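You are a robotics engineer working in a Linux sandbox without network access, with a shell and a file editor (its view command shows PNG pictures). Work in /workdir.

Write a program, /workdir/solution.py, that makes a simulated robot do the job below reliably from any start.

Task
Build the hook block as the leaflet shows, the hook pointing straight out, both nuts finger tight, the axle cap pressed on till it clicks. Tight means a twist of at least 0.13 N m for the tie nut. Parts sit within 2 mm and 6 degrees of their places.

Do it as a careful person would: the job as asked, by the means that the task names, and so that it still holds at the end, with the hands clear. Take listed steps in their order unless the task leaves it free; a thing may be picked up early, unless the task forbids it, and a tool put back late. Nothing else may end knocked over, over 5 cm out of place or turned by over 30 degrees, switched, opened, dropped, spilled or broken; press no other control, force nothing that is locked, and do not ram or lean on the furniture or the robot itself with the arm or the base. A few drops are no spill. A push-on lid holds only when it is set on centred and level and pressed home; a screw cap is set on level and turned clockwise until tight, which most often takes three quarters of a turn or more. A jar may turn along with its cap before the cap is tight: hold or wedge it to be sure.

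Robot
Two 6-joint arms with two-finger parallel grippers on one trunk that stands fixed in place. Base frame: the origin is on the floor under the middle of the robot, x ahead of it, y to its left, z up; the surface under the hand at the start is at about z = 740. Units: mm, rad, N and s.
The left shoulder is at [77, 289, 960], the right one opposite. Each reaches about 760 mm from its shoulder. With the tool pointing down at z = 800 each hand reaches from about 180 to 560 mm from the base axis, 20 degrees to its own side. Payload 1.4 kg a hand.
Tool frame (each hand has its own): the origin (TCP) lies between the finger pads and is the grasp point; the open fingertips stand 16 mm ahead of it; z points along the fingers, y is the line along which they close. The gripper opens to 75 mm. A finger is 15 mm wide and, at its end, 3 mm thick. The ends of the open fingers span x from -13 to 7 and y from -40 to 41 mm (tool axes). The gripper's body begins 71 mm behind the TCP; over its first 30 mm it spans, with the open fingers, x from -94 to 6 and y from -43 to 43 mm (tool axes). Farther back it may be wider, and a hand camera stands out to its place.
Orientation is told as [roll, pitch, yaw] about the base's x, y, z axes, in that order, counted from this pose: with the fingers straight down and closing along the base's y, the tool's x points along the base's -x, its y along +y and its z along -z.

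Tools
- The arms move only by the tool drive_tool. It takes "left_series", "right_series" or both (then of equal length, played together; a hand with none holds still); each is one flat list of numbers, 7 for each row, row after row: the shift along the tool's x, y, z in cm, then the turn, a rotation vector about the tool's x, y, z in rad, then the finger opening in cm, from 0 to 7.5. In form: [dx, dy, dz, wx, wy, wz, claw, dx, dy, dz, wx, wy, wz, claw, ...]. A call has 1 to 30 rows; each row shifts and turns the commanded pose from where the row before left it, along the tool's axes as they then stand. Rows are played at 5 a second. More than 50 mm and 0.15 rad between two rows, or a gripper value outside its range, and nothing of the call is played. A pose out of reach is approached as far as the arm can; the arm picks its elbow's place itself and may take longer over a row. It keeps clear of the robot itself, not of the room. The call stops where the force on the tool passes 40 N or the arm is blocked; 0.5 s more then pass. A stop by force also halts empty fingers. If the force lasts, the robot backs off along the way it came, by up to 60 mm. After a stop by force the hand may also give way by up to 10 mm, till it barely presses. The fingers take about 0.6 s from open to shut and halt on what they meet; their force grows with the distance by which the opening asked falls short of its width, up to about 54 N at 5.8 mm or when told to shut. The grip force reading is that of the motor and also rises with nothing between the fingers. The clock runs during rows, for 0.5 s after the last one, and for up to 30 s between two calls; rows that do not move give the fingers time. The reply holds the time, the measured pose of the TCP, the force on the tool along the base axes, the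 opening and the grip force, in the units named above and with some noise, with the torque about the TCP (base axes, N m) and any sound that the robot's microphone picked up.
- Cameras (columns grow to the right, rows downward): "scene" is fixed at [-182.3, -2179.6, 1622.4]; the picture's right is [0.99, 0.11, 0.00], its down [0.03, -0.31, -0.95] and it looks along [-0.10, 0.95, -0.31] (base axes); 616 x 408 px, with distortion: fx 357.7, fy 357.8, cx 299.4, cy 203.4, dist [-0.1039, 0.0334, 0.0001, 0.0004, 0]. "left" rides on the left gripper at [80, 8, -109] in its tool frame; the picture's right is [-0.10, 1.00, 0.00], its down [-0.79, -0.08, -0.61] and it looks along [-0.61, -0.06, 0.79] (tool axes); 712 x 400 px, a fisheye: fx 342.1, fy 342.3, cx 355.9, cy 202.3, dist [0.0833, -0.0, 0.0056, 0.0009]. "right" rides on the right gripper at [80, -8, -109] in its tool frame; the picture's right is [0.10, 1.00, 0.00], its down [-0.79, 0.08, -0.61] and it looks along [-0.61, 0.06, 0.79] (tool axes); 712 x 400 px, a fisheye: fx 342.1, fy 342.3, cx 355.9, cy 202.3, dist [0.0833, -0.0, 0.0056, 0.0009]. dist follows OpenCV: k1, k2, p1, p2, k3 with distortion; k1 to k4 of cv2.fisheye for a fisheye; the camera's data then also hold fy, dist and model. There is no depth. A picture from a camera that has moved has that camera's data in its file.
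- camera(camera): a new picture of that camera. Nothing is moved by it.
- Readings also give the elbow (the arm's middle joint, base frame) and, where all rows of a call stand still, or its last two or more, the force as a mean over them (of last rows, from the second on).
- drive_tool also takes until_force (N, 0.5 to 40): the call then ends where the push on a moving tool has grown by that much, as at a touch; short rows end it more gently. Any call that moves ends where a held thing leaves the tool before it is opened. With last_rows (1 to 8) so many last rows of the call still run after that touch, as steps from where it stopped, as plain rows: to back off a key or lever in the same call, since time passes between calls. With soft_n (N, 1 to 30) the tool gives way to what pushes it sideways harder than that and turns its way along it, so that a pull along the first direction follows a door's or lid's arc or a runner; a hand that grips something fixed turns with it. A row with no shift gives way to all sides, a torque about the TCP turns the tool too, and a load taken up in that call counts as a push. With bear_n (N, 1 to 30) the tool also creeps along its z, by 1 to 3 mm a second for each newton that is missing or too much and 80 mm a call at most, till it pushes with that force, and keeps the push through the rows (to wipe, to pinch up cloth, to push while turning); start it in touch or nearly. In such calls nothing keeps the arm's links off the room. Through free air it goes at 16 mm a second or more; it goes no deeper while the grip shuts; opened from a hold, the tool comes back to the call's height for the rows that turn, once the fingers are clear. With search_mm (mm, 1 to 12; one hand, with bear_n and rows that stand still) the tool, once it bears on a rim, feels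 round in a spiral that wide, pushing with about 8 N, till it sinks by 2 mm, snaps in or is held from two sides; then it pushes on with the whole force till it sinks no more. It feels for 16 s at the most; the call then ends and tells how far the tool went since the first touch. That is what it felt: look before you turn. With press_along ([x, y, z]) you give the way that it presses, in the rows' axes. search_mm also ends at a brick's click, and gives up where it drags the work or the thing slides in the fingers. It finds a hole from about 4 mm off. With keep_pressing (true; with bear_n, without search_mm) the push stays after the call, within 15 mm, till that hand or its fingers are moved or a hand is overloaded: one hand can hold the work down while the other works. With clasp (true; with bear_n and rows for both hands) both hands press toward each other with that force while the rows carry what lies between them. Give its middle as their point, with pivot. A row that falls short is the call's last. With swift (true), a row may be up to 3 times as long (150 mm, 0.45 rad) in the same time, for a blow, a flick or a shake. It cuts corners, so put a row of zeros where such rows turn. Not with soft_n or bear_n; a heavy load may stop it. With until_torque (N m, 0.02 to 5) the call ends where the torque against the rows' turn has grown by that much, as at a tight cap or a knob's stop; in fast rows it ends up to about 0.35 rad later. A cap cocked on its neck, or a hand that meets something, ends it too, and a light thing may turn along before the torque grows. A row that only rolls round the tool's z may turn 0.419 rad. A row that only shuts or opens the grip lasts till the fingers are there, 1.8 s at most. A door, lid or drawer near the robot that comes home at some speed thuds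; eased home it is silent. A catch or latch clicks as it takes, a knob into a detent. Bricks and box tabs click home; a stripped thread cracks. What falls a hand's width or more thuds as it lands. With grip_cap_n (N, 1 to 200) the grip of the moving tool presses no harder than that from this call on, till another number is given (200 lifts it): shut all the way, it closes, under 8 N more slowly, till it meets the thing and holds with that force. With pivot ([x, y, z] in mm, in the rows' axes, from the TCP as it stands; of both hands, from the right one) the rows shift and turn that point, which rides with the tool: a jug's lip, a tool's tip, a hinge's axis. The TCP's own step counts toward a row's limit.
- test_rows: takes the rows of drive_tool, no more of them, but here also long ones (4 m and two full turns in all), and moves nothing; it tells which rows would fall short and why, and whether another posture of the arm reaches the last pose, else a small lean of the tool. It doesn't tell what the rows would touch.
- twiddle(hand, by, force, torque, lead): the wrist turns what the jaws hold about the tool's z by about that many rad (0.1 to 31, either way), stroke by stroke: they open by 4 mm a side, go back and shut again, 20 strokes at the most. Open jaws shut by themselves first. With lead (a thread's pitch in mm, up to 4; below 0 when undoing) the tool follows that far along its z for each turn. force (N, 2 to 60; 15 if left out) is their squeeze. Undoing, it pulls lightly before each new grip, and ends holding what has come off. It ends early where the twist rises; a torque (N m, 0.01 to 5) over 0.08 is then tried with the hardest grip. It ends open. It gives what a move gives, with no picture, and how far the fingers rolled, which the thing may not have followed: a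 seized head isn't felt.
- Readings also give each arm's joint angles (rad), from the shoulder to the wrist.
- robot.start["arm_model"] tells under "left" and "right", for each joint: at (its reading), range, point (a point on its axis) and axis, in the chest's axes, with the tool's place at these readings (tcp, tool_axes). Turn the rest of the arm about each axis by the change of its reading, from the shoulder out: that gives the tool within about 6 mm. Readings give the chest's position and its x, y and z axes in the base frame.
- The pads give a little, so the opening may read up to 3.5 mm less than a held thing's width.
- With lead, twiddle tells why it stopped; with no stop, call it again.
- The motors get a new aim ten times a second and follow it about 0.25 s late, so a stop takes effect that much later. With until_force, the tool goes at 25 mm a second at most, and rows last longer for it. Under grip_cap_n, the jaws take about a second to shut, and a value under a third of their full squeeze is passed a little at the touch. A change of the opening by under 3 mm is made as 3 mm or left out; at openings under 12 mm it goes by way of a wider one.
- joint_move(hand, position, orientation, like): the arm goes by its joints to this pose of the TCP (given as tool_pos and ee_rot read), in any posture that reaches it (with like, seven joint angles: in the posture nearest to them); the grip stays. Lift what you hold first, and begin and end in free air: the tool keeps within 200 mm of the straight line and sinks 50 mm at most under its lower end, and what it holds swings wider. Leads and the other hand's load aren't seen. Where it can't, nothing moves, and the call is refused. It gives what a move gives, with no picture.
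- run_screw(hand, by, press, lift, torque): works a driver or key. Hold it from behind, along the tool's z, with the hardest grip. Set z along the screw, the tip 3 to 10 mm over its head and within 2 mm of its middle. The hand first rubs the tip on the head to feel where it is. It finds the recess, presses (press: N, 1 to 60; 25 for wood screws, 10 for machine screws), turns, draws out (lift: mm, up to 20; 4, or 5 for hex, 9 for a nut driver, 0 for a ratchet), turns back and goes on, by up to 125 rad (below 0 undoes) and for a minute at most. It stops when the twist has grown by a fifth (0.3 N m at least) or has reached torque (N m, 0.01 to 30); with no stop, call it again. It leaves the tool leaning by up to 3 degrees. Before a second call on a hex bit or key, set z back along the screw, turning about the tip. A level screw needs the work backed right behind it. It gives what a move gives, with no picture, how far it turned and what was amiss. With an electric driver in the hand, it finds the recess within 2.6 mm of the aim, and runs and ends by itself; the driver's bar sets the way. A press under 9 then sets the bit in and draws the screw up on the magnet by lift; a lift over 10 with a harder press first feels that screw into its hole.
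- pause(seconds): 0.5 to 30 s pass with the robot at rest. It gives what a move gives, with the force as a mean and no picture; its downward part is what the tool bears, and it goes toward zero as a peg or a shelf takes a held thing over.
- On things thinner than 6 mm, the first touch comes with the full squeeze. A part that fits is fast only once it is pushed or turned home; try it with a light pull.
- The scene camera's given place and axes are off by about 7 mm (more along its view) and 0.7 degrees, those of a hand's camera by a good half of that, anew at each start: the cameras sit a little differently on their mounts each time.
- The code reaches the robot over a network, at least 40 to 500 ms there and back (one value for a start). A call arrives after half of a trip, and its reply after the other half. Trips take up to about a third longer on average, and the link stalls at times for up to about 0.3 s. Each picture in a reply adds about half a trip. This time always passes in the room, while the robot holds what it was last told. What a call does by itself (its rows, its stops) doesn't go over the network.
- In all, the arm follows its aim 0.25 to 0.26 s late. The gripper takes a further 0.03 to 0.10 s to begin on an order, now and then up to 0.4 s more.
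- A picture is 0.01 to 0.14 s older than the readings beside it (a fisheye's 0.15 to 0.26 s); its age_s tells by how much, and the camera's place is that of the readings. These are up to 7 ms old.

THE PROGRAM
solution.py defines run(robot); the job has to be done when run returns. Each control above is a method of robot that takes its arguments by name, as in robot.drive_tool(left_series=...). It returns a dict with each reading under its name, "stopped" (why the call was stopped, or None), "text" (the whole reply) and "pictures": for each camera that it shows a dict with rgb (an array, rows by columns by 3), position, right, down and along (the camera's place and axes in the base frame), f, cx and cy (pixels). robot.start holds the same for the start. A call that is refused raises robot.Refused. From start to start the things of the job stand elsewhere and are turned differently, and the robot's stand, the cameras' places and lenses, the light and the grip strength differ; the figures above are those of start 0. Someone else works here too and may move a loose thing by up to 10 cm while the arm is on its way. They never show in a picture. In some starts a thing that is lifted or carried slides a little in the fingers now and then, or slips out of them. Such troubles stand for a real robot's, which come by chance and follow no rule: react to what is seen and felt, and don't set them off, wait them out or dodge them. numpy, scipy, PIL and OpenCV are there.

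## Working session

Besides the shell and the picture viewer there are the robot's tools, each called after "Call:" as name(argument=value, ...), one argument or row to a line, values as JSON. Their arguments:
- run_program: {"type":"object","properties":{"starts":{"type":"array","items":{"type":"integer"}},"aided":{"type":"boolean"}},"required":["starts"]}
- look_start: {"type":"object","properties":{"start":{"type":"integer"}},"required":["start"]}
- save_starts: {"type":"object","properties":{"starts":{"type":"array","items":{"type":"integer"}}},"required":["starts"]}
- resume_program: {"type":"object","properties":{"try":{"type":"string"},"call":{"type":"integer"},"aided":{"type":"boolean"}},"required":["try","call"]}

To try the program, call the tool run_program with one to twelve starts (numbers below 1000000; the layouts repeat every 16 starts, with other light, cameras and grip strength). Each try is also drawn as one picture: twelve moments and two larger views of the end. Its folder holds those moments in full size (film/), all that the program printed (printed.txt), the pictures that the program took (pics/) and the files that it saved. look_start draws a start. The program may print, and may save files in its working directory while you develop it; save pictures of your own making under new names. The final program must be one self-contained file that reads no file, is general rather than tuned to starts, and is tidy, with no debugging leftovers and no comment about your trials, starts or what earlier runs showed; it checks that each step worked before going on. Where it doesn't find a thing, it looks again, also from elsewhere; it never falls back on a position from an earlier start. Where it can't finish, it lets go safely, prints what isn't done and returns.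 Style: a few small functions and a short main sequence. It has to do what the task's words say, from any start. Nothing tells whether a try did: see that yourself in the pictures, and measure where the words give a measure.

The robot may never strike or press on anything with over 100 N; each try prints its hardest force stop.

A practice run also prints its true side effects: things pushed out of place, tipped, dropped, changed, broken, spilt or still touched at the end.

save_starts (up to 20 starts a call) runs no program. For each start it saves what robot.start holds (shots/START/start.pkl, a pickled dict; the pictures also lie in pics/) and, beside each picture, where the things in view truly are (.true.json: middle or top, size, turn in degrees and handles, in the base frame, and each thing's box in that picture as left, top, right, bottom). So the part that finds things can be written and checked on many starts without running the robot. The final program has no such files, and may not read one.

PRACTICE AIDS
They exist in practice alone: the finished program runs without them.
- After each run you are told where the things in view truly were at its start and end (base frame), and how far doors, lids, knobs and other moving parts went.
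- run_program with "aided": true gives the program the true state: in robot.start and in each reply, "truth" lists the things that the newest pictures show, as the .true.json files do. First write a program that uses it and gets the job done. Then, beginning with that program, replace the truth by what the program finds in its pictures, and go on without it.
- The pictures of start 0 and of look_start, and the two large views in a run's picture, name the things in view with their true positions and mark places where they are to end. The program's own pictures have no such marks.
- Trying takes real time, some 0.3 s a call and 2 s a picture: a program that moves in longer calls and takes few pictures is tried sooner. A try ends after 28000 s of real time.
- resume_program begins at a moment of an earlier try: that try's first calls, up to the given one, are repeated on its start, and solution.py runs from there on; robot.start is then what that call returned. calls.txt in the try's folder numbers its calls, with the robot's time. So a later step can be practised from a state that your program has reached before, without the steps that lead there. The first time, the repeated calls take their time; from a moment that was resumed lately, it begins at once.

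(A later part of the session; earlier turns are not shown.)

```bash
cd /workdir && cat src/f_parts.py src/g_finding.py
```

```text
# ---------------------------------------------------------------- parts
# A part's frame has its origin at the lowest point of its axis, as it sits in the block.

HOOK = np.array([(0, -25, 6), (0, -32, 6), (-1.4, -42, 6), (-7.7, -51.5, 6.2), (-14.6, -59.6, 6.7), (-18.6, -68.1, 7.1),
                 (-18.6, -75.8, 7.3), (-15.1, -83.4, 7.3), (-8.7, -88.8, 6.9), (-.2, -90.8, 6.6), (8.6, -88.6, 6.3),
                 (15.4, -82.7, 5.9), (18.4, -74.1, 4.8), (18.1, -63.8, 3.6)])
CHEEK_HOLES = (HOOK_HOLE, 7.05), (STUDS[0], 6.5), (AXLE, 8.5), (STUDS[1], 6.5)


def ring_outline(eye, radius, bore, height, cue):
    top, bottom = (circle(0, 0, z, radius, cue, int(20 + 1.2 * radius)) for z in (height - .5, .5))
    top[facing(top, eye), 6:] = ANY
    sides = flanks(0, 0, 1, height - 1, radius, eye, cue)
    hole = circle(0, 0, height - .3, bore, DARK if cue == ANY else ANY, 28)
    return np.vstack([top, bottom[facing(bottom, eye)], sides, hole[:28 * bool(bore)]])


def washer_outline(eye):
    """From afar a washer is told by its blue; close by, where the hand shades it, by any edge."""
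    close = norm(eye) < 162
    rim, hole = circle(0, 0, 2.7, 19, (0, 0, not close), 48), circle(0, 0, 2.7, 8.4, (0, 0, close - 1), 24)
    rim[facing(rim, eye), 2] = .4 if close else 2
    hole[~facing(hole, eye), 2] = 1.5
    return np.vstack([rim, hole])


def sheave_outline(eye):
    top, bottom = (circle(0, 0, z, 41.8, DARK, 72) for z in (15.5, .5))
    return np.vstack([top[~facing(top, eye)], bottom[facing(bottom, eye)], circle(0, 0, 15.7, 12.5, ANY, 32),
                      circle(0, 0, 16, 20, ANY, 24), circle(0, 0, 16, 33.8, ANY, 32)])


def nut_outline(eye):
    corners = circle(0, 0, 11.5, 10.9, count=6)[:, :3]
    top = [line(a, b, ANY, 2) for a, b in zip(corners, np.roll(corners, -1, 0))]
    return np.vstack([*top, circle(0, 0, 11.7, 6.3, DARK, 24)])


def crosshead_outline(eye):
    middle, half = np.array([0, 0, 28]), np.array([15.55, 21.4, 19.9])
    normals = np.vstack([np.eye(3), -np.eye(3)])
    lit = normals @ (eye - middle) > abs(normals) @ half
    parts = []
    for first, second in itertools.combinations(range(6), 2):
        centre, along = middle + (normals[first] + normals[second]) * half, np.cross(*normals[[first, second]]) * half
        if along.any() and (lit[first] or lit[second]):
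            parts.append(line(centre - along * .9, centre + along * .9))
    parts += [circle(0, 0, z, 6.85, LIGHT, 24) for z, seen in ((54.7, lit[2]), (1.3, lit[5])) if seen]
    hook = np.vstack([np.linspace(a, b, 3, False) for a, b in zip(HOOK, HOOK[1:])])
    spine = np.c_[hook[:, :2], np.full(len(hook), 28)]
    along = unit(np.gradient(spine, axis=0))
    aside = unit(np.cross(along, eye - spine)) * hook[:, 2:]
    return np.vstack(parts + [edge_points(spine + side * aside, side * along, (.3, -1.5, 0)) for side in (1, -1)])


def cheek_outline(eye):
    return np.vstack([slab(27, 94, 13, 7.5, 1, (.6, 0, -1), eye),
                      *(circle(0, y, 7.6, radius, DARK, 24) for y, radius in CHEEK_HOLES)])


def ring(radius, z):
    return circle(0, 0, z, radius, count=12)[:, :3]


def grip(z, tilt=0., x=0., y=0., yaw=0.):
    """The tool's pose on a part, with the lowest spot of the fingertips at this place."""
    lowest = -1.4 + 5.4 * np.clip(tilt / .3, -1, 1)
    return hand_pose(x, y, z, yaw, tilt) @ pose((-lowest, 0, -TIP))


def end_grip(roll, yaw):
    """A grip on the two end faces of the crosshead, rolled about the hook's shank."""
    return pose((0, 0, 28), (0, roll, 0)) @ grip(8, yaw=yaw)


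def either_end(height):
    return np.concatenate([ROUND, ROUND @ pose((0, 0, height), (np.pi, 0, 0))])


def lying(height, turn=(0, 0, 0), anchor=(0, 0, 0)):
    """How a part lies: turned so, with a point of it at this height."""
    return pose((0, 0, height), turn) @ pose(-np.array(anchor))


TILTS = (0, .2, .4, .6, .75, .92, -.25)
ACROSS = np.pi / 2, -np.pi / 2
ROUND = np.array([spin(k * np.pi / 12) for k in range(24)])


@dataclasses.dataclass(eq=False)
class Kind:
    """A kind of part."""
    name: str
    count: int
    bodies: list      # its solids
    outline: object
    spot: tuple       # the colour and the bounds on the half width of its patch, and the point in the middle of that
    marks: list       # colours, with the points that show them
    ways: list        # the ways it lies, before a turn about the upright
    grips: dict       # for each of the fingers' openings on it, the tool's poses
    force: float
    alike: np.ndarray  # the turns that leave it the same
    wobble: float = .004  # by how much it may lean otherwise than those ways
    spare: float = 14.    # how much wider than the part the fingers open
    holds: np.ndarray = None  # the poses, relative to its own, at which it can be taken
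    stands: int = 1       # in how many of its ways it may be set down

    def __post_init__(self):
        self.widths = [width for width, grips in self.grips.items() for _ in grips]
        self.grips = np.concatenate(list(self.grips.values()))
        self.holds = self.alike if self.holds is None else self.holds
        self.top = self.bodies[0][0][2, 3] + self.bodies[0][4]

    def solids(self, T):
        return [(T @ body[0], *body[1:]) for body in self.bodies]

    def doubt(self):
        """How far a first guess at its pose may be off."""
        return spread(self.wobble, .2, 6, .3 + 15 * self.wobble)


WASHER = Kind('washer', 3, [post(0, 0, 0, 19, 3)], washer_outline, (white, 11, 26, (0, 0, 3)),
              [(white, ring(11.5, 3)), (white, ring(16.5, 3)), (lambda *tint: ~white(*tint), ring(24, 3))],
              [lying(0), lying(16), lying(5, (.25, 0, 0)), lying(10, (.55, 0, 0))],
              {38: [grip(z, tilt) for z in (0, -4) for tilt in TILTS]}, 50, ROUND, .15)
BUSH = Kind('bush', 2, [post(0, 0, 0, 12, 16)], functools.partial(ring_outline, radius=11.8, bore=8.45, height=16, cue=ANY),
            (bronze, 7, 22, (0, 0, 8)), [(bronze, ring(10, 16)), (bronze, ring(9, 7))], [lying(0)],
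            {24: [grip(3, tilt) for tilt in (*TILTS, -.65)]}, 40, ROUND, holds=either_end(16))
SHEAVE = Kind('sheave', 2, [post(0, 0, 0, 42, 16)], sheave_outline, (grey, 35, 56, (0, 0, 12)),
              [(grey, ring(37, 16)), (grey, ring(24, 16))], [lying(0)],
              {32.5: [grip(9, tilt, -4 * np.clip(tilt / .3, -1, 1), y) for y in (25, -25) for tilt in (0, .2, .4, .55, -.2)]},
              60, ROUND, spare=9)
SPACER = Kind('spacer', 2, [post(0, 0, 0, 10, 42)], functools.partial(ring_outline, radius=9.9, bore=6.4, height=42, cue=ANY),
              (grey, 6, 19, (0, 0, 42)), [(grey, ring(8.3, 42)), (dark, ring(2, 42))], [lying(0)],
              {20: [grip(22, tilt) for tilt in (*TILTS, -.65)]}, 40, ROUND, holds=either_end(42))
CROSSHEAD = Kind('crosshead', 1, [(pose((0, 0, 7.5)), 16, 22, 1, 41), post(0, 0, 0, 7, 56),
                                  (pose((0, -36, 22)), 6, 15, 1, 12), post(0, -73, 21, 25, 14)],
                 crosshead_outline, (scarlet, 13, 36, (0, -68, 28)),
                 [(scarlet, np.c_[HOOK[4:, :2], [28] * 10]), (dark, ring(12, 17) * (1, 1.4, 1)), (dark, ring(12, 39) * (1, 1.4, 1))],
                 [lying(height, Rotation.from_euler('yx', (roll, dip)).as_matrix(), (0, 0, 28)) for height, roll, dip in
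                  ((28.6, 0, .25), (18, 1.57, -.15), (18, -1.57, -.15), (36.5, 0, 0), (28.6, np.pi, .25))],
                 {32: [grip(26, tilt, y=-7, yaw=yaw) for yaw in ACROSS for tilt in (0, .2, .4, .6, -.25)],
                  44: [end_grip(side * roll, yaw) for yaw in (0, np.pi) for side in (1, -1) for roll in (.8, 1.57, 2.35)]},
                 60, ROUND[:1], .15, stands=3)
CHEEK = Kind('drilled cheek', 1, [(pose(), 27, 94, 12, 8)], cheek_outline, (yellow, 18, 40, (0, 0, 8)),
             [(yellow, rectangle(20, 84, 8, 8, ANY, 20)[:, :3]), (dark, np.array([(0, y, 8) for y, _ in CHEEK_HOLES]))],
             [lying(0), lying(16)],
             {54: [grip(0, tilt, yaw=yaw) for yaw in ACROSS for tilt in (0, .2, .4, .6, .75)]}, 60, ROUND[:1], spare=20,
             holds=np.array([spin(yaw) @ pose((0, 0, -27 * abs(roll)), (0, roll, 0)) for roll in (0, .15, -.15, .3, -.3)
                             for yaw in (0, .2, -.2, .4, -.4) if abs(roll) + abs(yaw) < .6]))
NUT = Kind('nut', 2, [post(0, 0, 0, 11, 12)], nut_outline, (grey, 6, 17, (0, 0, 12)), [(grey, ring(8, 12))], [lying(0)],
           {19: [grip(2, tilt) for tilt in TILTS]}, 25, ROUND[::4])
CAP = Kind('axle cap', 1, [post(0, 0, 0, 13, 13)], functools.partial(ring_outline, radius=12.8, bore=0, height=12.5, cue=DARK),
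           (charcoal, 8, 21, (0, 0, 12)), [(charcoal, ring(9, 13)), (charcoal, ring(3, 13))], [lying(0)],
           {26: [grip(2, tilt) for tilt in TILTS]}, 25, ROUND)
KINDS = WASHER, BUSH, SHEAVE, SPACER, CROSSHEAD, CHEEK, NUT, CAP


@dataclasses.dataclass(eq=False)
class Part:
    """A part that has been seen: where it is, how well it matched and in which view."""
    kind: Kind
    T: np.ndarray
    score: float = 0.
    view: View = None

    def solids(self):
        return self.kind.solids(self.T)

    def middle(self):
        return carry(self.T, self.kind.spot[3])

    def same_as(self, other):
        return self.kind is other.kind and norm(self.middle() - other.middle()) < .6 * self.kind.widths[0] + 4


# ---------------------------------------------------------------- finding things

def colour_match(view, kind, poses, solids=()):
    """For each pose, the share of the kind's marks in sight that show their colour."""
    hits = count = 0
    for colour, points in kind.marks:
        points = points @ poses[:, :3, :3].swapaxes(1, 2) + poses[:, None, :3, 3]
        seen = view.shows(points.reshape(-1, 3), solids).reshape(len(poses), -1)
        hits += (colour(*view.sample(view.tint, view.project(points)).transpose(2, 0, 1)) * seen).mean(1)
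        count += seen.mean(1)
    return hits / (count + .05 * len(kind.marks))


def match(view, kind, guess, doubt, solids=(), search=5):
    """A part of this kind fitted to a view."""
    T, edges, _ = view.fit(kind.outline, guess, doubt, solids, search)
    return Part(kind, T, edges * colour_match(view, kind, T[None], solids)[0], view)


def sightings(view, kind, solids):
    """What in a view might be a part of this kind."""
    colour, least, most, middle = kind.spot
    for pixel in view.spots(colour, least, most):
        tries = []
        for way in kind.ways:
            poses = ROUND[:24 // len(kind.alike) if way[2, 2] == 1 else 24] @ way
            centres = poses[:, :3, :3] @ middle + poses[:, :3, 3]
            place = view.on_level(pixel, centres[0, 2])
            poses[:, :3, 3] += place - centres
            shares = colour_match(view, kind, poses)
            if shares.max() > .4 and view.shows(place[None], solids)[0]:
                tries += [match(view, kind, poses[k], kind.doubt(), solids) for k in np.argsort(-shares)[:2]]
        yield from sorted(tries, key=lambda part: -part.score)[:2]


def agreed(part, views, solids):
    """A sighting refined in the views that have it nearest. Its score is how well the best three match."""
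    views = [view for view in views if view.shows(part.middle()[None], solids)[0]]
    T, doubt, scores = part.T, part.kind.doubt(), []
    for view in sorted(views, key=lambda view: (view is not part.view, norm(view.T[:3, 3] - part.middle())))[:5]:
        wider = doubt + spread(.01, .01, (norm(view.T[:3, 3] - part.middle()) / 220) ** 2, 1)
        fitted, edges, told = view.fit(part.kind.outline, T, wider, solids, 6)
        scores.append(edges * colour_match(view, part.kind, fitted[None], solids)[0])
        if scores[-1] > .3:
            step, doubt = fuse(doubt, wider, gap(T, fitted), told)
            T = nudged(T, step)
    best = sorted(scores)[-3:]
    return Part(part.kind, T, sum(best) / (len(best) + .2), part.view)


def find_parts(views, solids, kinds=KINDS):
    """The parts that the views show, the surest first."""
    seen = [part for view in views for kind in kinds for part in sightings(view, kind, solids) if part.score > .3]
    tried = []
    for part in sorted(seen, key=lambda part: -part.score):
        if sum(other.same_as(part) for other in tried) < 3:
            tried.append(agreed(part, views, solids))
    found = []
    for part in sorted(tried, key=lambda part: -part.score):
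        thick = [solid for other in found if WASHER not in (other.kind, part.kind) for solid in other.solids()]
        if part.score > .33 and not any(map(part.same_as, found)) and part.view.shows(part.middle()[None], thick)[0]:
            found.append(part)
    return found


def gone(part, views, solids):
    """Whether the views show a part's place, and none of them shows the part there."""
    points = carry(part.T, np.vstack([points for _, points in part.kind.marks]))
    scores = [match(view, part.kind, part.T, part.kind.doubt(), solids).score for view in views
              if norm(view.T[:3, 3] - part.middle()) < 400 and view.shows(points, solids).mean() > .7]
    return bool(scores) and max(scores) < .25


def ground_share(views, colour):
    """For each cell of the ground, the share of the views that show it in this colour."""
    free = np.array([view.sample(view.free, view.ground) for view in views])
    hits = np.array([colour(*view.sample(view.tint, view.ground).transpose(2, 0, 1)) for view in views])
    return (hits * free).sum(0) / (free.sum(0) + .1)


def patches(cells, least):
    """The connected patches among some cells that are more than so wide, as points."""
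    cells = cv2.morphologyEx(np.uint8(cells), cv2.MORPH_OPEN, np.ones((least // CELL,) * 2, np.uint8))
    count, labels = cv2.connectedComponents(cells)
    return [GROUND[labels == k] for k in range(1, count)]


def find_leaflet(views):
    """The standing leaflet as a solid, found from the line on which its front meets the table."""
    for points in patches((ground_share(views, grey) > .5) & (ground_share(views, white) > .3), 12):
        ys = np.unique(points[:, 1])
        foot = np.array([(points[points[:, 1] == y, 0].min(), y) for y in ys])
        dx, dy, x, y = cv2.fitLine(np.float32(foot), cv2.DIST_L1, 0, .01, .01)[:, 0]
        ends = ys[abs(foot[:, 0] - x - (ys - y) * dx / dy) < 10]
        if len(ends) * CELL > 250:
            front = pose((x + (ends.mean() - y) * dx / dy, ends.mean(), 0)) @ spin(-np.arctan(dx / dy))
            return [(front @ pose(turn=(0, .35, 0)) @ pose((60, 0, 0)), 60, max(np.ptp(ends) / 2, 210), 0, 282)]
    return []


def find_rests(views, solids):
    """The low rests on the table as solids."""
    cells = (ground_share(views, charcoal) > .3) & (ground_share(views, bare) < .15)
    for solid in solids:
        cells &= distance_to(solid, GROUND) > 3
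    boxes = [long_axis(points) for points in patches(cells, 14)]
    return [(pose((*middle, 0)) @ spin(heading), width / 2, length / 2, 2, 16)
            for middle, heading, length, width in boxes if 55 < length < 240 and 25 < width < 90]
```

```bash
cd /workdir && cat src/h_plan.py src/i_bench.py src/y_steps.py
```

```text
# ---------------------------------------------------------------- planning

TABLE = (pose((0, 0, -50)), 2000, 2000, 0, 50)
HOVER = 55.0
RELAY = 6.0
WRIST, CAMERA = (-44, 0, -200, 1), (80, 0, -109, 1)


@functools.cache
def hand_points(openings):
    """Points on the underside of the hand, with the fingers at these openings."""
    slices = finger_slices()
    layers = [a + (b - a) * share for a, b in zip(slices, slices[1:]) for share in (0, .25, .5, .75)]
    finger = np.vstack([np.linspace(layer[k], layer[k + 2], int((layer[2, 0] - layer[0, 0]) / 10) + 2)
                        for layer in layers for k in (0, 1)])
    body = itertools.product(range(-94, 7, 10), range(-45, 46, 10), [-55])
    back = itertools.product([-94], (-45, 0, 45), (-100, -170, -230))
    camera = [(x, y, z) for x, z in ((60, -92), (73, -94), (86, -98), (94, -112), (102, -126), (102, -145))
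              for y in range(-26, 27, 13)]
    return np.vstack([(finger + (0, opening / 2, 0)) * (1, side, 1) for opening in openings for side in (1, -1)]
                     + [*body, *back, *camera])


def crowding(tools, openings, solids):
    """A cost for how near the hand is to the solids at each tool pose; endless where it would hit one."""
    points = hand_points(openings) @ tools[:, :3, :3].swapaxes(1, 2) + tools[:, None, :3, 3] + (0, 0, 3)
    cost = np.zeros(len(tools))
    for solid in solids:
        near = distance_to(solid, tools[:, :3, 3]) < 150
        room = distance_to(solid, points[near]).min(1)
        cost[near] += np.where(room < 1.5, np.inf, 2 * np.exp(-room / 4))
    return cost


def strain(arm, tools):
    """A cost for how awkward each tool pose, and one above it, is for the arm; endless out of reach."""
    q, reached = arm.solve([tools, raised(tools, 40)])
    spare = np.minimum(q - arm.range[:, 0], arm.range[:, 1] - q)
    cost = (np.exp(-spare / .1).sum(-1) + np.exp((.9 - q[..., 2]) / .2) + np.exp((q[..., 2] - 2.5) / .07)).mean(0)
    for point, nearest in (WRIST, 265), (CAMERA, 178):
        cost += np.exp((nearest - (inv(arm.base) @ tools @ point)[:, 0]) / 15)
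    cost += sum(10 * np.exp(-norm(q[0] - bad, axis=1) / .4) for bad in arm.failed)
    return np.where(reached.all(0), cost + 5 * (1 + tools[:, 2, 2]) + 5 * abs(tools[:, 2, 1]), np.inf)


def rate(arm, kind, poses, solids, held=False):
    """The cost of holding a part at each of these poses with each of its grips, or as it is held now."""
    grips, widths = (inv(arm.held)[None], [arm.span]) if held else (kind.grips, kind.widths)
    tools = poses.reshape(-1, 1, 4, 4) @ grips
    near = norm(tools[..., :3, 3] - carry(arm.base, arm.points[1]), axis=2) < 800
    cost = np.where(near & (tools[..., 2, 2] < -.4), 0., np.inf)
    if np.isfinite(cost).any():
        cost[cost == 0] = strain(arm, tools[cost == 0])
    for k, width in enumerate(widths):
        possible = np.isfinite(cost[:, k])
        if possible.any():
            cost[possible, k] += crowding(tools[possible, k], (width - 2, width + kind.spare), [TABLE, *solids])
    return cost.reshape(poses.shape[:-2] + (-1,))


@dataclasses.dataclass
class Seat:
    """A part's place in the block, and the height at which it enters its shaft or hole."""
    kind: Kind
    y: float
    z: float
    mouth: float

    def pose(self):
        return pose((0, self.y, self.z))

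    def holds(self, part):
        """Whether a part sits as deep and as level as it should; nuts and the cap are only set on."""
        slack = 3 if self.kind in (NUT, CAP) else 1
        return part.T[2, 3] < self.z + 1.7 * slack and norm(part.T[:2, 2]) < .06 * slack

    def releases(self):
        """The poses at which the part can be let go, and a cost for how far it then slides."""
        heights = np.unique(np.maximum(self.mouth - np.array([7, 15, 28, 42, 70]), self.z))
        poses = np.concatenate([raised(self.pose(), z - self.z) @ self.kind.alike for z in heights])
        return poses, (poses[:, 2, 3] - self.z) / 25


@dataclasses.dataclass
class Move:
    """An arm takes a part, with its tool at part.T @ reach, and carries it by a grip to a goal."""
    cost: float
    arm: Arm
    part: Part
    reach: np.ndarray
    grip: int
    goal: np.ndarray
    seats: bool


def free_places(kind, solids, middle):
    """Poses in which a part can be set down on the table, the nearest to a point first, each with its like poses."""
    grid = np.mgrid[-160:180:40, -340:350:40, 0:1].reshape(3, -1).T
    grid = grid[norm(grid[:, :2] - middle[:2], axis=1).argsort()]
    turns = np.concatenate([ROUND[:24 // len(kind.alike):2] @ way for way in kind.ways[:kind.stands]])
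    poses = (np.array([pose(place) for place in grid])[:, None] @ turns).reshape(-1, 4, 4)
    points = np.vstack([carry(T, rectangle(x, y, 0, z, ANY, 12)[:, :3]) for T, x, y, _, top in kind.bodies for z in (0, top)])
    points = (points @ poses[:, :3, :3].swapaxes(1, 2) + poses[:, None, :3, 3]) * (1, 1, 0)
    room = np.min([distance_to(solid, points + (0, 0, solid[0][2, 3])).min(1) for solid in solids], axis=0)
    return poses[room > 12][:18 * len(turns), None] @ kind.alike


def relays(bench, kind, puts):
    """Free places, and for each arm the cost of setting a part down there with each grip and going on from there."""
    places = free_places(kind, bench.solids(), carry(bench.arms[0].base, (380, 0, 0)))
    rates = {arm: rate(arm, kind, places, bench.solids()) for arm in bench.arms}
    carrying = {arm: puts[arm].min(0) for arm in bench.arms}
    for _ in range(3):
        onward = RELAY + np.min([(rates[arm].min(1) + carrying[arm]).min(1) for arm in bench.arms], axis=0)
        costs = {arm: (rates[arm] + onward[:, None, None]).reshape(-1, len(kind.grips)) for arm in bench.arms}
        carrying = {arm: np.minimum(carrying[arm], costs[arm].min(0)) for arm in bench.arms}
    return places.reshape(-1, 4, 4), costs


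def plan(bench, seat):
    """The best next move towards filling a seat: straight there, or to a free place for a better grip."""
    kind, (goals, slides) = seat.kind, seat.releases()
    puts = {arm: rate(arm, kind, goals, bench.solids(kind)) + slides[:, None] for arm in bench.arms}
    askew = 8 * norm(kind.holds[:, :2, 0] * (0, 1), axis=1, keepdims=True) * (kind is CHEEK)
    takes = {(arm, part): rate(arm, kind, part.T @ kind.holds, bench.solids(part)) + bench.awkward(arm, part) + askew
             for arm in bench.arms for part in bench.loose if part.kind is kind}

    def moves(goals, costs, seats):
        for (arm, part), take in takes.items():
            total = take.min(0) + costs[arm]
            goal, grip = np.unravel_index(total.argmin(), total.shape)
            reach = kind.holds[take[:, grip].argmin()] @ kind.grips[grip]
            yield Move(total.min(), arm, part, reach, grip, goals[goal], seats)

    best = min(moves(goals, puts, True), key=lambda move: move.cost)
    if best.cost > RELAY + 2 + min(take.min() for take in takes.values()):
        best = min(best, *moves(*relays(bench, kind, puts), False), key=lambda move: move.cost)
    if not np.isfinite(best.cost):
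        raise Trouble(f'the {kind.name} is out of reach')
    return best


def best_goal(bench, arm, goals, costs=0):
    """The goal that is the easiest to reach, as the part now lies in the fingers."""
    costs = costs + rate(arm, arm.kind, goals, bench.solids(), held=True)[:, 0]
    if not np.isfinite(costs.min()):
        raise Trouble(f'the {arm.kind.name} lies badly in the fingers')
    return goals[costs.argmin()]
# ---------------------------------------------------------------- the bench

class Bench:
    """The two arms and what is known of the things on the table."""

    def __init__(self, robot):
        self.arms = [Arm(robot, 'right'), Arm(robot, 'left')]
        self.busy = self.arms[1]
        self.fixtures, self.built, self.loose = [], [], []

    def survey(self):
        views = [view for arm in self.arms for view in calibrate(self.use(arm))]
        self.fixtures = find_leaflet(views)
        self.notice(views)
        self.fixtures += find_rests(views, self.solids())

    def use(self, arm):
        """Moves the other arm out of the way."""
        if self.busy is not arm:
            self.busy.park()
            self.busy = arm
        return arm

    def block(self, without=None):
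        return JIG_SOLIDS + [solid for part in self.built if part is not without for solid in part.solids()]

    def solids(self, without=None):
        """Everything on the table, but for a part or a kind of parts."""
        others = [part for part in self.loose if without not in (part, part.kind)]
        return self.block(without) + self.fixtures + [solid for part in others for solid in part.solids()]

    def awkward(self, arm, part):
        """A cost for taking this part now: washers that lie on things go first, then parts close to the block."""
        raised_washers = [other for other in self.loose if other.kind is WASHER and other.T[2, 3] > 3]
        if part.kind is WASHER:
            cost = 5 * (len(raised_washers) > 0) * (part not in raised_washers)
        else:
            cost = sum(20 * (distance_to(part.solids()[0], other.T[:3, 3]) < 19) for other in raised_washers)
        return cost + .3 * (arm is not self.busy) + min(3, norm(part.T[:2, 3] - (60, AXLE)) / 50)

    def notice(self, views, kinds=KINDS):
        """Brings the list of loose parts up to date with some views."""
        solids = self.block() + self.fixtures[:1]
        placed = [Part(CHEEK, pose((0, 0, 8))), *self.built]
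        found = [part for part in find_parts(views, solids, kinds) if not any(map(part.same_as, placed))]
        kept = [part for part in self.loose if not any(map(part.same_as, found)) and not gone(part, views, solids)]
        ranked = sorted(found + kept, key=lambda part: -part.score)
        left = {kind: kind.count - sum(part.kind is kind for part in self.built) for kind in KINDS}
        self.loose = [part for kind in KINDS for part in [part for part in ranked if part.kind is kind][:left[kind]]]

    def missing(self, kind):
        return kind.count - sum(part.kind is kind for part in self.built + self.loose)

    def search(self, kind):
        """Looks over the table, from ever new places, until all parts of this kind are known, or at least one."""
        for lift, yaw in (0, 0), (-60, .9), (-60, -.9):
            for arm in sorted(self.arms, key=lambda arm: arm is not self.busy):
                if not self.missing(kind):
                    return
                self.notice([self.use(arm).look() for _ in tour(self.use(arm), lift, yaw)])
            if any(part.kind is kind for part in self.loose):
                return
        raise Trouble(f'no {kind.name} was found')
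# ---------------------------------------------------------------- the job

SEATS = [Seat(WASHER, AXLE, 16, AXLE_TOP), Seat(BUSH, AXLE, 19, AXLE_TOP), Seat(SHEAVE, AXLE, 19, AXLE_TOP),
         Seat(WASHER, AXLE, 35, AXLE_TOP), Seat(BUSH, AXLE, 38, AXLE_TOP), Seat(SHEAVE, AXLE, 38, AXLE_TOP),
         Seat(WASHER, AXLE, 54, AXLE_TOP), *(Seat(SPACER, y, 16, STUD_TOP) for y in STUDS),
         Seat(CROSSHEAD, HOOK_HOLE, 8.5, CHEEK_TOP), Seat(CHEEK, 0, 58, STUD_TOP),
         *(Seat(NUT, y, 76, STUD_TOP) for y in STUDS), Seat(CAP, AXLE, 67.5, AXLE_TOP)]


def fetch(bench, seat):
    """Takes a part to its seat, or a step nearer. Returns whether it may now be there."""
    move = plan(bench, seat)
    try:
        take(bench, move)
        if move.seats:
            insert(bench, move.arm, seat)
        else:
            set_down(bench, move.arm, move.goal)
        return move.seats
    except Trouble:
        return recover(bench, seat)


def fill(bench, seat):
    """Fetches parts for a seat till one is seen to sit there. Returns it."""
    for _ in range(8):
        bench.search(seat.kind)
        part = fetch(bench, seat) and settle(bench, seat)
        if part:
            return part
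    raise Trouble(f'the {seat.kind.name} could not be put in its place')


def build(bench, seat):
    part = fill(bench, seat)
    part.T = seat.pose() @ spin(rotvec(part.T)[2])
    bench.built.append(part)
    if seat.kind is NUT:
        tighten(bench, part, 66)
    if seat.kind is CAP:
        snap_on(bench, part, seat)
```

```bash
cd /workdir && cat src/j_handling.py src/k_fastening.py; cat dev/x7.py dev/devlib.py dev/mk.sh dev/summ.sh dev/step.sh
```

```text
# ---------------------------------------------------------------- handling

def locate(bench, arm, part, search):
    """Corrects a loose part's pose from a close look."""
    kind, view = part.kind, arm.look()
    seen = match(view, kind, part.T, spread(max(.015, kind.wobble / 2), .1, 5, 2.5), bench.solids(part), search)
    if seen.score < .3:
        arm.failed.append(arm.q)
        bench.loose.remove(part)
        bench.notice([view], [kind])
        raise Trouble(f'the {kind.name} is no longer in its place')
    part.T = seen.T


def take(bench, move):
    """Picks a part up."""
    arm, part, kind = bench.use(move.arm), move.part, move.part.kind
    arm.opening = OPEN
    arm.travel(raised(part.T @ move.reach, HOVER))
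    locate(bench, arm, part, 16)
    arm.go(raised(part.T @ move.reach, 26), 2)
    locate(bench, arm, part, 6)
    arm.span = kind.widths[move.grip]
    arm.opening = arm.span + kind.spare
    tool = part.T @ move.reach
    arm.go(raised(tool, 22))
    tips = carry(tool, [(0, side * arm.span / 2, TIP) for side in (1, -1)])
    scrape = kind in (WASHER, CHEEK) and min(distance_to(s, tips).min() for s in [TABLE, *bench.solids(part)]) < 3
    arm.drive([arm.as_read(raised(tool, 3 * scrape))], 6)
    if scrape:
        arm.press(4)
    if norm(gap(arm.tool(), tool)[3:]) < 7:
        arm.jaws(0, kind.force)
    offset = gap(arm.tool(), tool)[3:] * (1, 1, not scrape) @ tool[:3, :3]
    arm.kind = kind
    arm.held = arm.taken = pose(offset * (1, 0, 1)) @ inv(kind.grips[move.grip])
    if not arm.holds():
        arm.failed.append(arm.q)
        let_go(arm)
        raise Trouble(f'the fingers missed the {kind.name}')
    bench.loose.remove(part)
    arm.shift((0, 0, 30), 10)
    watch(arm, arm.look())


def watch(arm, view):
    """Measures how the part lies in the fingers, trusting how it was taken unless it has slid. Returns its pose."""
    if not arm.holds():
        raise Trouble(f'the {arm.kind.name} left the fingers')
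    tool, outline = view.T @ inv(arm.mount), arm.kind.outline
    axes = np.kron(np.eye(2), tool[:3, :3])
    loose, firm = (axes * np.square(doubt) @ axes.T for doubt in ([.05, .1, .06, 4, .7, 4], [.03, .05, .04, 1.5, .5, .8]))
    pivots = [pose((0, 0, TIP), (0, angle, 0)) @ pose((0, 0, -TIP)) for angle in np.linspace(-.6, .6, 11)]
    slid = max((view.fit(outline, tool @ pivot @ arm.taken, loose, search=20) for pivot in pivots), key=lambda fit: fit[1])
    stayed = view.fit(outline, tool @ arm.taken, firm, search=5)
    if slid[1] > max(.35, stayed[1] + .08):
        arm.held = arm.taken = inv(tool) @ slid[0]
    elif stayed[1] > .3:
        arm.held = inv(tool) @ stayed[0]
    return tool @ arm.held


def align(bench, arm, goal):
    """Brings the held part to a pose, watching both it and the jig. Gives up if it slides far in the fingers."""
    planned = arm.held
    for tries in range(8):
        view = arm.look()
        arm.learn(view, arm.q, bench.block() + arm.kind.solids(arm.load()))
        miss = gap(watch(arm, view), goal)
        if norm(gap(planned, arm.held) * (35, 35, 35, 1, 1, 1)) > 6:
            break
        if norm(miss[3:5]) < .5 + .15 * tries and abs(miss[5]) < 2.5 and norm(miss[:3]) < .02 + .004 * tries:
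            return True
        arm.go(goal @ inv(arm.held), .4)
    return False


def let_go(arm):
    arm.jaws(arm.span + arm.kind.spare)
    arm.kind = None
    arm.rise()


def set_down(bench, arm, wish=None):
    """Puts the held part down on a free place: the one wished for, or else the easiest."""
    places = free_places(arm.kind, bench.solids(), arm.load()[:3, 3]).reshape(-1, 4, 4) if wish is None else wish[None]
    place = raised(best_goal(bench, arm, raised(places, 6)), -6)
    arm.travel(raised(place, 25) @ inv(arm.held))
    watch(arm, arm.look())
    arm.go(raised(place, 6) @ inv(arm.held))
    arm.press(3)
    bench.loose.append(Part(arm.kind, place, .5))
    let_go(arm)


def enter(arm, seat):
    """Lowers the held part onto its shaft or into its hole, feeling for the way if need be. Returns whether it is in."""
    arm.stir(.7, arm.load()[2, 3] - seat.mouth + 3)
    arm.shift((0, 0, -4), 2)
    for last in False, True:
        T = watch(arm, arm.look())
        if T[2, 3] < seat.mouth - 4 and T[2, 2] > .98:
            return True
        if not last:
            arm.press(7, search_mm=4)
    return False


def insert(bench, arm, seat):
    """Takes the held part to its seat, lowers it as far as the fingers can follow and lets go."""
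    for _ in range(4):
        goal = best_goal(bench, arm, *seat.releases())
        entry = raised(goal, seat.mouth - goal[2, 3])
        arm.travel(raised(entry, 20) @ inv(arm.held))
        if align(bench, arm, raised(entry, 3.5)) and enter(arm, seat):
            arm.shift((0, 0, min(0, goal[2, 3] - arm.load()[2, 3])), 5, until_force=15)
            return let_go(arm)
        arm.rise()
    arm.failed.append(arm.q)
    raise Trouble(f'the {seat.kind.name} did not go on')


def recover(bench, seat):
    """After trouble, sets down what the hand still holds. Returns whether the hand has lost a part."""
    arm = bench.busy
    arm.rise()
    if arm.holds():
        try:
            set_down(bench, arm)
        except Trouble:
            if arm.holds():
                raise
    lost, arm.kind = arm.kind is not None, None
    return lost


# ---------------------------------------------------------------- checking a seat

LEANS = [np.eye(4)] + [pose(turn=.22 * T[:3, 0]) for T in ROUND[::4]]


def on_shaft(view, seat, solids):
    """The part on a seat's shaft, at the height and with the lean that fit best."""
    kind, leaning = seat.kind, seat.kind in (WASHER, SHEAVE, CHEEK)
    turns = LEANS if leaning else ROUND[:4 if kind is NUT else 1]
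    heights = np.arange(0, seat.mouth - seat.z + 2, 8 if kind is SHEAVE else 3)
    poses = np.array([raised(seat.pose(), z) @ turn for z in heights for turn in turns])
    likely = np.argsort(poses[:, 2, 3] / 500 - colour_match(view, kind, poses, solids))[:24]
    doubt = spread(.06 if leaning else .01, .15, 1 if kind is SHEAVE else .25, 3)
    tries = [match(view, kind, poses[k], doubt, solids, 0) for k in {*range(len(turns)), *likely}]
    return max(tries, key=lambda part: part.score + .06 * seat.holds(part))


def inspect(bench, seat):
    """Looks at a seat, from other sides too if need be. Returns the part there, home or not, or else None."""
    arm = bench.busy
    arm.opening = OPEN
    for yaw in 0, .8, -.8:
        arm.travel(arm.drawn_in(hand_pose(0, seat.y, 140, yaw, .15) @ pose((15, 0, 0)))[0])
        view = arm.look()
        arm.learn(view, arm.q, bench.block() + seat.kind.solids(seat.pose()))
        part = on_shaft(view, seat, bench.block())
        if part.score > .27:
            return part
    return None


def touch(bench, part, seat, opening):
    """Sets the fingertips, opened so far along its lean, on the top of a part in the block. Returns the arm."""
    lean, top = part.T[:3, 2] * (1, 1, 0), part.T[2, 3] + part.kind.top
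    grips = np.array([grip(top + 4 + norm(lean) * opening / 2, tilt) for tilt in TILTS])
    tools = (pose((0, seat.y, 0)) @ ROUND[:, None] @ grips).reshape(-1, 4, 4)
    others = [solid for solid in bench.solids(part) if solid[0][2, 3] + solid[4] > top + 4]
    room = crowding(raised(tools, -12), (opening,), others) + 25 * norm(np.cross(tools[:, :3, 1], lean), axis=1)
    costs = {arm: strain(arm, tools) + room + .3 * (arm is not bench.busy) for arm in bench.arms}
    arm = bench.use(min(costs, key=lambda arm: costs[arm].min()))
    if not np.isfinite(costs[arm].min()):
        raise Trouble(f'there is no room to press on the {part.kind.name}')
    tool, arm.opening = tools[costs[arm].argmin()], opening
    arm.travel(raised(tool, max(20, STUD_TOP + TIP + 8 - tool[2, 3])))
    arm.learn(arm.look(), arm.q, bench.block() + part.solids())
    arm.go(tool, 1)
    arm.press(4, 12)
    return arm


def settle(bench, seat):
    """Checks that a part is on its seat, and pushes it home if it sticks. Returns it, or None if it is not there."""
    for force in 20, 26, 32, 32, None:
        part = inspect(bench, seat)
        if part is None or seat.holds(part):
            return part
        if force:
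            arm = touch(bench, part, seat, min(44, 1.6 * part.kind.bodies[0][1]))
            arm.press(force / 2, 10)
            arm.press(force, 10)
            arm.rise()
    raise Trouble(f'the {seat.kind.name} sticks above its seat')
# ---------------------------------------------------------------- nuts and cap

PITCH = 1.75
TWIST = .25


def plan_stroke(bench, nut):
    """The arm, the tool's first pose on the nut and the angle of the easiest clockwise stroke."""
    options = []
    for arm in bench.arms:
        costs = rate(arm, NUT, nut.T @ ROUND[::2], bench.solids(nut)) + 2 * (arm is not bench.busy)
        for steps in 2, 4:
            worst = np.max([np.roll(costs, k, 0) for k in range(steps + 1)], axis=0)[::2]
            flat, grip = np.unravel_index(worst.argmin(), worst.shape)
            options.append((worst.min() - steps / 2, arm, NUT.alike[flat] @ NUT.grips[grip], steps * np.pi / 6))
    cost, *stroke = min(options, key=lambda option: option[0])
    if not np.isfinite(cost):
        raise Trouble('a nut is out of reach')
    return stroke


def twist(arm, nut, angle):
    """Turns the gripped nut clockwise till it resists. Returns by how much it turned."""
    axis, first = nut.T[:3, 3], arm.tool()
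    way = arm.as_read(np.array([pose(axis - (0, 0, PITCH * turn / (2 * np.pi))) @ spin(-turn) @ pose(-axis) @ first
                                for turn in np.linspace(0, angle, 9)]))
    arm.drive(pose((arm.reading - way[0])[:3, 3]) @ way[1:], 28, until_torque=TWIST)
    turned = -rotvec(arm.tool() @ inv(first))[2]
    nut.T = raised(nut.T, -PITCH * turned / (2 * np.pi)) @ spin(-turned)
    return turned


def tighten(bench, nut, seat_height):
    """Runs a nut down its stud, stroke by stroke, till it sits on the cheek and twice withstands the twist."""
    for _ in range(60):
        arm, reach, angle = plan_stroke(bench, nut)
        bench.use(arm).opening = 36
        if norm(gap(arm.tool(), nut.T @ reach)[3:]) > 20:
            arm.travel(raised(nut.T @ reach, 20))
        arm.drive([arm.as_read(raised(nut.T @ reach, 6))])
        arm.go(nut.T @ reach, 1)
        view = arm.look()
        arm.learn(view, arm.q, bench.block())
        T, edges, _ = view.fit(NUT.outline, nut.T, spread(.02, .15, .7, 1), search=4)
        if edges < .25:
            raise Trouble('a nut is no longer on its stud')
        nut.T = nudged(nut.T, gap(nut.T, T) * (0, 0, 1, 0, 0, 1))
        if norm(gap(arm.tool(), nut.T @ reach) * (20, 20, 20, 1, 1, 1)) > 1.5:
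            arm.go(nut.T @ reach, 1)
        arm.jaws(0, 32)
        if nut.T[2, 3] > seat_height + 8.5:
            arm.press(3)
        tight = (twist(arm, nut, angle) < angle - .2 and nut.T[2, 3] < seat_height + 1.5
                 and twist(arm, nut, .5) < .2 and arm.reply['stopped'])
        arm.jaws(36)
        if tight:
            return arm.rise()
    raise Trouble('a nut did not get tight')


def snap_on(bench, cap, seat):
    """Presses on the cap with shut fingers, ever harder, till it clicks."""
    arm = touch(bench, cap, seat, 0)
    for force in 8, 14, 20, 26, 32:
        arm.press(force, 10)
        if arm.heard('snap', 'click'):
            return arm.rise()
    raise Trouble('the axle cap did not click')


def run(robot):
    robot=Spy(robot)
    try:
        if RESUME: b=load_bench(robot,*RESUME); robot.n=int(open(f'/workdir/runs/{RESUME[0]}/trace.txt').read().split(f'CHECKPOINT {RESUME[1]} call ')[1].split()[0])
        else: b=Bench(robot); b.survey(); tr('LOOSE',[(p.kind.name,*p.T[:3,3].round().tolist(),round(float(p.score),2)) for p in b.loose])
        save(b,len(b.built))
        for k,seat in list(enumerate(SEATS))[len(b.built):]:
            STEP[0]=seat.kind.name; tr('STEP',k,seat.kind.name,rss())
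            build(b,seat); save(b,k+1)
        b.busy.park(); print('DONE')
    except Exception: traceback.print_exc(); tr(traceback.format_exc()[-300:])
    tr('cpu',time.process_time(),rss()); dump()
# ---- dev only
import sys, pickle, os, time, traceback, base64
np.set_printoptions(linewidth=200,suppress=True,precision=2)
DEG=np.array([57.3,57.3,57.3,1,1,1])
LOG=[]
class Spy:
    def __init__(s,robot): s.r=robot; s.start=robot.start; s.Refused=robot.Refused; s.n=0; s.truth=robot.start.get('truth'); s.npic=0
    def __getattr__(s,name):
        f=getattr(s.r,name)
        def call(**kw):
            rep=f(**kw); s.n+=1
            if 'truth' in rep: s.truth=rep['truth']
            if name=='camera': s.npic+=1
            if rep.get('heard') or 'left the tool' in str(rep.get('stopped')): tr('EVENT #%d'%s.n,rep.get('heard'),str(rep.get('stopped'))[:70])
            LOG.append(('call',s.n,name,kw,{k:v for k,v in rep.items() if k!='pictures'}))
            return rep
        return call
_view=Arm.view
class Rec: pass
def _v(self,picture,tool,width):
    v=_view(self,picture,tool,width); r=v.rec=Rec(); r.picture=dict(picture,rgb=cv2.imencode('.png',picture['rgb'])[1])
    r.side=self.side; r.tool=tool; r.width=width; r.n=self.robot.n; r.truth=self.robot.truth; r.mount=self.mount; r.T0=v.T0=v.T.copy(); r.T=v.T; r.item=None; r.tag=sys._getframe(2).f_code.co_name+' '+STEP[0]
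    VIEWS.append(r); return v
VIEWS=[]; Arm.view=_v
def dump(): pickle.dump((LOG,[r.__dict__ for r in VIEWS]),open('log.pkl','wb'))
def arm_state(a): return {k:v for k,v in a.__dict__.items() if k not in('robot','reply','kind')}
def true_of(robot,name,J):
    return [np.array(t['centre'])-J for t in robot.truth if t['name']==name]
def st(a,tag):
    r=a.reply; h=a.side
    print(tag,'tip',carry(a.tool(),(0,0,16)),'F',r[h+'_ft_force'],'M',r[h+'_wrist_torque'],'w',a.width,'g',r[h+'_finger_force'],(r['stopped'] or '')[28:90],r['time'],'#',a.robot.n)
def restore(robot,fn):
    arms=[]
    for s in pickle.load(open(fn,'rb')):
        a=Arm.__new__(Arm); a.__dict__.update(s); a.robot=robot; a.reply=robot.start
        if a.side+'_tool_pos' in robot.start: a.take(robot.start)
        arms.append(a)
    return arms

STEP=['']; TR=open('trace.txt','w')
def tr(*a): print(*a,file=TR,flush=True)
def st(a,tag):
    r=a.reply; h=a.side
    tr(' ',tag,'#%d'%a.robot.n,'tip',carry(a.tool(),(0,0,16)).round(1),'load',a.load()[:3,3].round(1),'F',r[h+'_ft_force'],'w',a.width,(r['stopped'] or '')[28:90],r.get('heard',''))
def save(b,k):
    P=lambda L:[(KINDS.index(p.kind),p.T,p.score) for p in L]
    pickle.dump(([arm_state(a) for a in b.arms],b.arms.index(b.busy),b.fixtures,P(b.built),P(b.loose)),open(f'bench_{k}.pkl','wb')); tr('CHECKPOINT',k,'call',b.busy.robot.n)
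def load_bench(robot,run,k):
    A,busy,F,B,L=pickle.load(open(f'/workdir/runs/{run}/bench_{k}.pkl','rb')); b=Bench.__new__(Bench); b.arms=[]
    for s in A:
        a=Arm.__new__(Arm); a.failed=[]; a.kind=None; a.hue=np.array([180.,150,113]); a.__dict__.update(s); a.robot=robot; a.reply=robot.start; b.arms.append(a)
        if a.side+'_tool_pos' in robot.start: a.take(robot.start)
    P=lambda L:[Part(KINDS[k],T,s) for k,T,s in L]
    b.busy=b.arms[busy]; b.fixtures=F; b.built=P(B); b.loose=P(L); return b
def wrap(owner,name,after):
    f=owner[name] if isinstance(owner,dict) else getattr(owner,name)
    def g(*a,**k):
        r=f(*a,**k); after(r,*a,**k); return r
    if isinstance(owner,dict): owner[name]=g
    else: setattr(owner,name,g)
G=globals(); JIG=[None]
def truths(robot,kind):
    for t in robot.truth or []:
        if t['name']=='studded cheek': JIG[0]=np.array([*t['centre'][:2],740.])
    if JIG[0] is None or not robot.truth: return []
    key=kind.name.split()[-1]
    return [(np.array(t['centre'])-JIG[0],t['tilt'],t['yaw']) for t in robot.truth if (t['name'].split()[-1]==key or t['name'].split()[0]==key=='crosshead') and t['name']!='studded cheek']
def nearest_truth(robot,kind,T):
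    c=carry(T,(-1.8,-40,28) if kind is CROSSHEAD else (0,0,kind.bodies[0][4]/2)); L=truths(robot,kind)
    if not L: return ''
    p,tilt,yaw=min(L,key=lambda t:norm(t[0]-c)); return 'true-est %s tilt %d/%.0f'%((p-c).round(1),tilt,np.degrees(np.arccos(T[2,2].clip(-1,1))))
for name in('shift','press','jaws','stir'): wrap(Arm,name,lambda r,a,*x,name=name,**k:st(a,name+str(np.round(x[0],1))))
wrap(Arm,'learn',lambda r,a,v,*x:setattr(v.rec,'T',v.T) or STEP[0] and setattr(a,'last','jig %.2f %s'%(r,gap(v.T0,v.T)[3:].round(1))))
wrap(G,'plan',lambda m,b,s:tr(' plan',m.arm.side,'%.1f'%m.cost,'at',m.part.T[:3,3].round(),'tilts %.2f %.2f'%(np.arccos(-(m.part.T@m.reach)[2,2].clip(-1,1)),np.arccos(-(m.goal@m.part.kind.grips[m.grip])[2,2].clip(-1,1))),'goal',m.goal[:3,3].round(),'seats' if m.seats else 'RELAY'))
wrap(G,'locate',lambda r,b,a,p,s:(setattr(VIEWS[-1],'item',(KINDS.index(p.kind),p.T)),tr('  locate #%d'%a.robot.n,p.T[:3,3].round(1),nearest_truth(a.robot,p.kind,p.T))))
wrap(G,'watch',lambda T,a,v:(setattr(v.rec,'item',(KINDS.index(a.kind),T)),tr('  watch #%d'%a.robot.n,a.__dict__.pop('last',''),'at',T[:3,3].round(1),'lean',(T[:2,2]*57.3).round(1),'held',a.held[:3,3].round(1),'SLID' if a.held is a.taken else (a.held-a.taken)[:3,3].round(1),nearest_truth(a.robot,a.kind,T))))
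wrap(G,'inspect',lambda p,b,s:(setattr(VIEWS[-1],'item',(KINDS.index(p.kind),p.T)),tr('  inspect #%d %.2f'%(b.busy.robot.n,p.score),(p.T[:3,3]-s.pose()[:3,3]).round(1),'lean',(p.T[:2,2]*57.3).round(1),'yaw %.1f'%(rotvec(p.T)[2]*57.3),nearest_truth(b.busy.robot,p.kind,s.pose()))) if p else tr('  inspect NONE'))
wrap(G,'twist',lambda r,a,n,ang:(setattr(VIEWS[-1],'item',(6,n.T@spin(r))),tr('  twist #%d %.2f/%.2f z %.1f'%(a.robot.n,r,ang,n.T[2,3]),a.side,'tilt %.2f'%np.arccos(-a.tool()[2,2].clip(-1,1)),'q6 %.2f'%a.q[5],a.reply[a.side+'_ft_force'],a.width,'STOP' if a.reply['stopped'] else '',nearest_truth(a.robot,NUT,n.T))))
wrap(Bench,'notice',lambda r,b,V,kinds=KINDS:STEP[0] and tr('  notice',len(V),[(p.kind.name,*p.T[:3,3].round().tolist(),round(float(p.score),2)) for p in b.loose if p.kind.name==STEP[0]]))
def _ti(self,*a): Exception.__init__(self,*a); tr('TROUBLE',*a)
Trouble.__init__=_ti
#!/bin/sh
# mk.sh dev/xN.py [run step]
cd /workdir; cat src/[a-y]_*.py dev/devlib.py $1 > solution.py
if [ -n "$2" ]; then echo "RESUME=('$2',$3)" >> solution.py; grep "CHECKPOINT $3 " runs/$2/trace.txt; else echo "RESUME=None" >> solution.py; fi
python3 -m py_compile solution.py
#!/bin/sh
# summ.sh NNN : one compact line per step
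cd /workdir; for r in runs/$1_start*; do echo "== $r"; python3 - $r <<'P'
import sys,re
out=''
for l in open(sys.argv[1]+'/trace.txt'):
    w=l.split()
    if not w: continue
    if w[0]=='STEP': out+=' | %s%s:'%(w[1],(w[2] if w[2]not in('drilled','axle') else w[3])[:3])
    elif w[0]=='plan': out+=' '+w[1][0].upper()+str(round(float(w[2])))+('' if w[-1]=='seats' else '-relay')
    elif w[0]=='inspect': out+=' i'+('NONE' if w[1]=='NONE' else w[2][1:]+'(%.0f)'%float(re.search(r'\[(.*?)\]',l)[1].split()[2]))
    elif w[0]=='TROUBLE': out+=' !!'+' '.join(w[1:])+'!!'
    elif w[0]=='EVENT': out+=' <'+' '.join(w[1:])[:60]+'>'
    elif w[0]=='twist': out+='*' if 'STOP' in l else '.'
    elif w[0]=='notice': out+=' n'+w[1]
    elif w[0]=='cpu': out+=' '+l.strip()
    elif 'Error' in l: out+=' '+l.strip()
    elif w[0]=='watch' and 'SLID' in l: out+='s'
print(out)
P
done
#!/bin/sh
# step.sh RUN STEP [pattern]
awk -v k=$2 '/^STEP/{on=($2==k)} on' /workdir/runs/$1/trace.txt | grep -E "${3:-.}" | sed -E 's/ +/ /g; s/\[ /[/g; s/ \]/]/g' | cut -c1-${4:-170}
```

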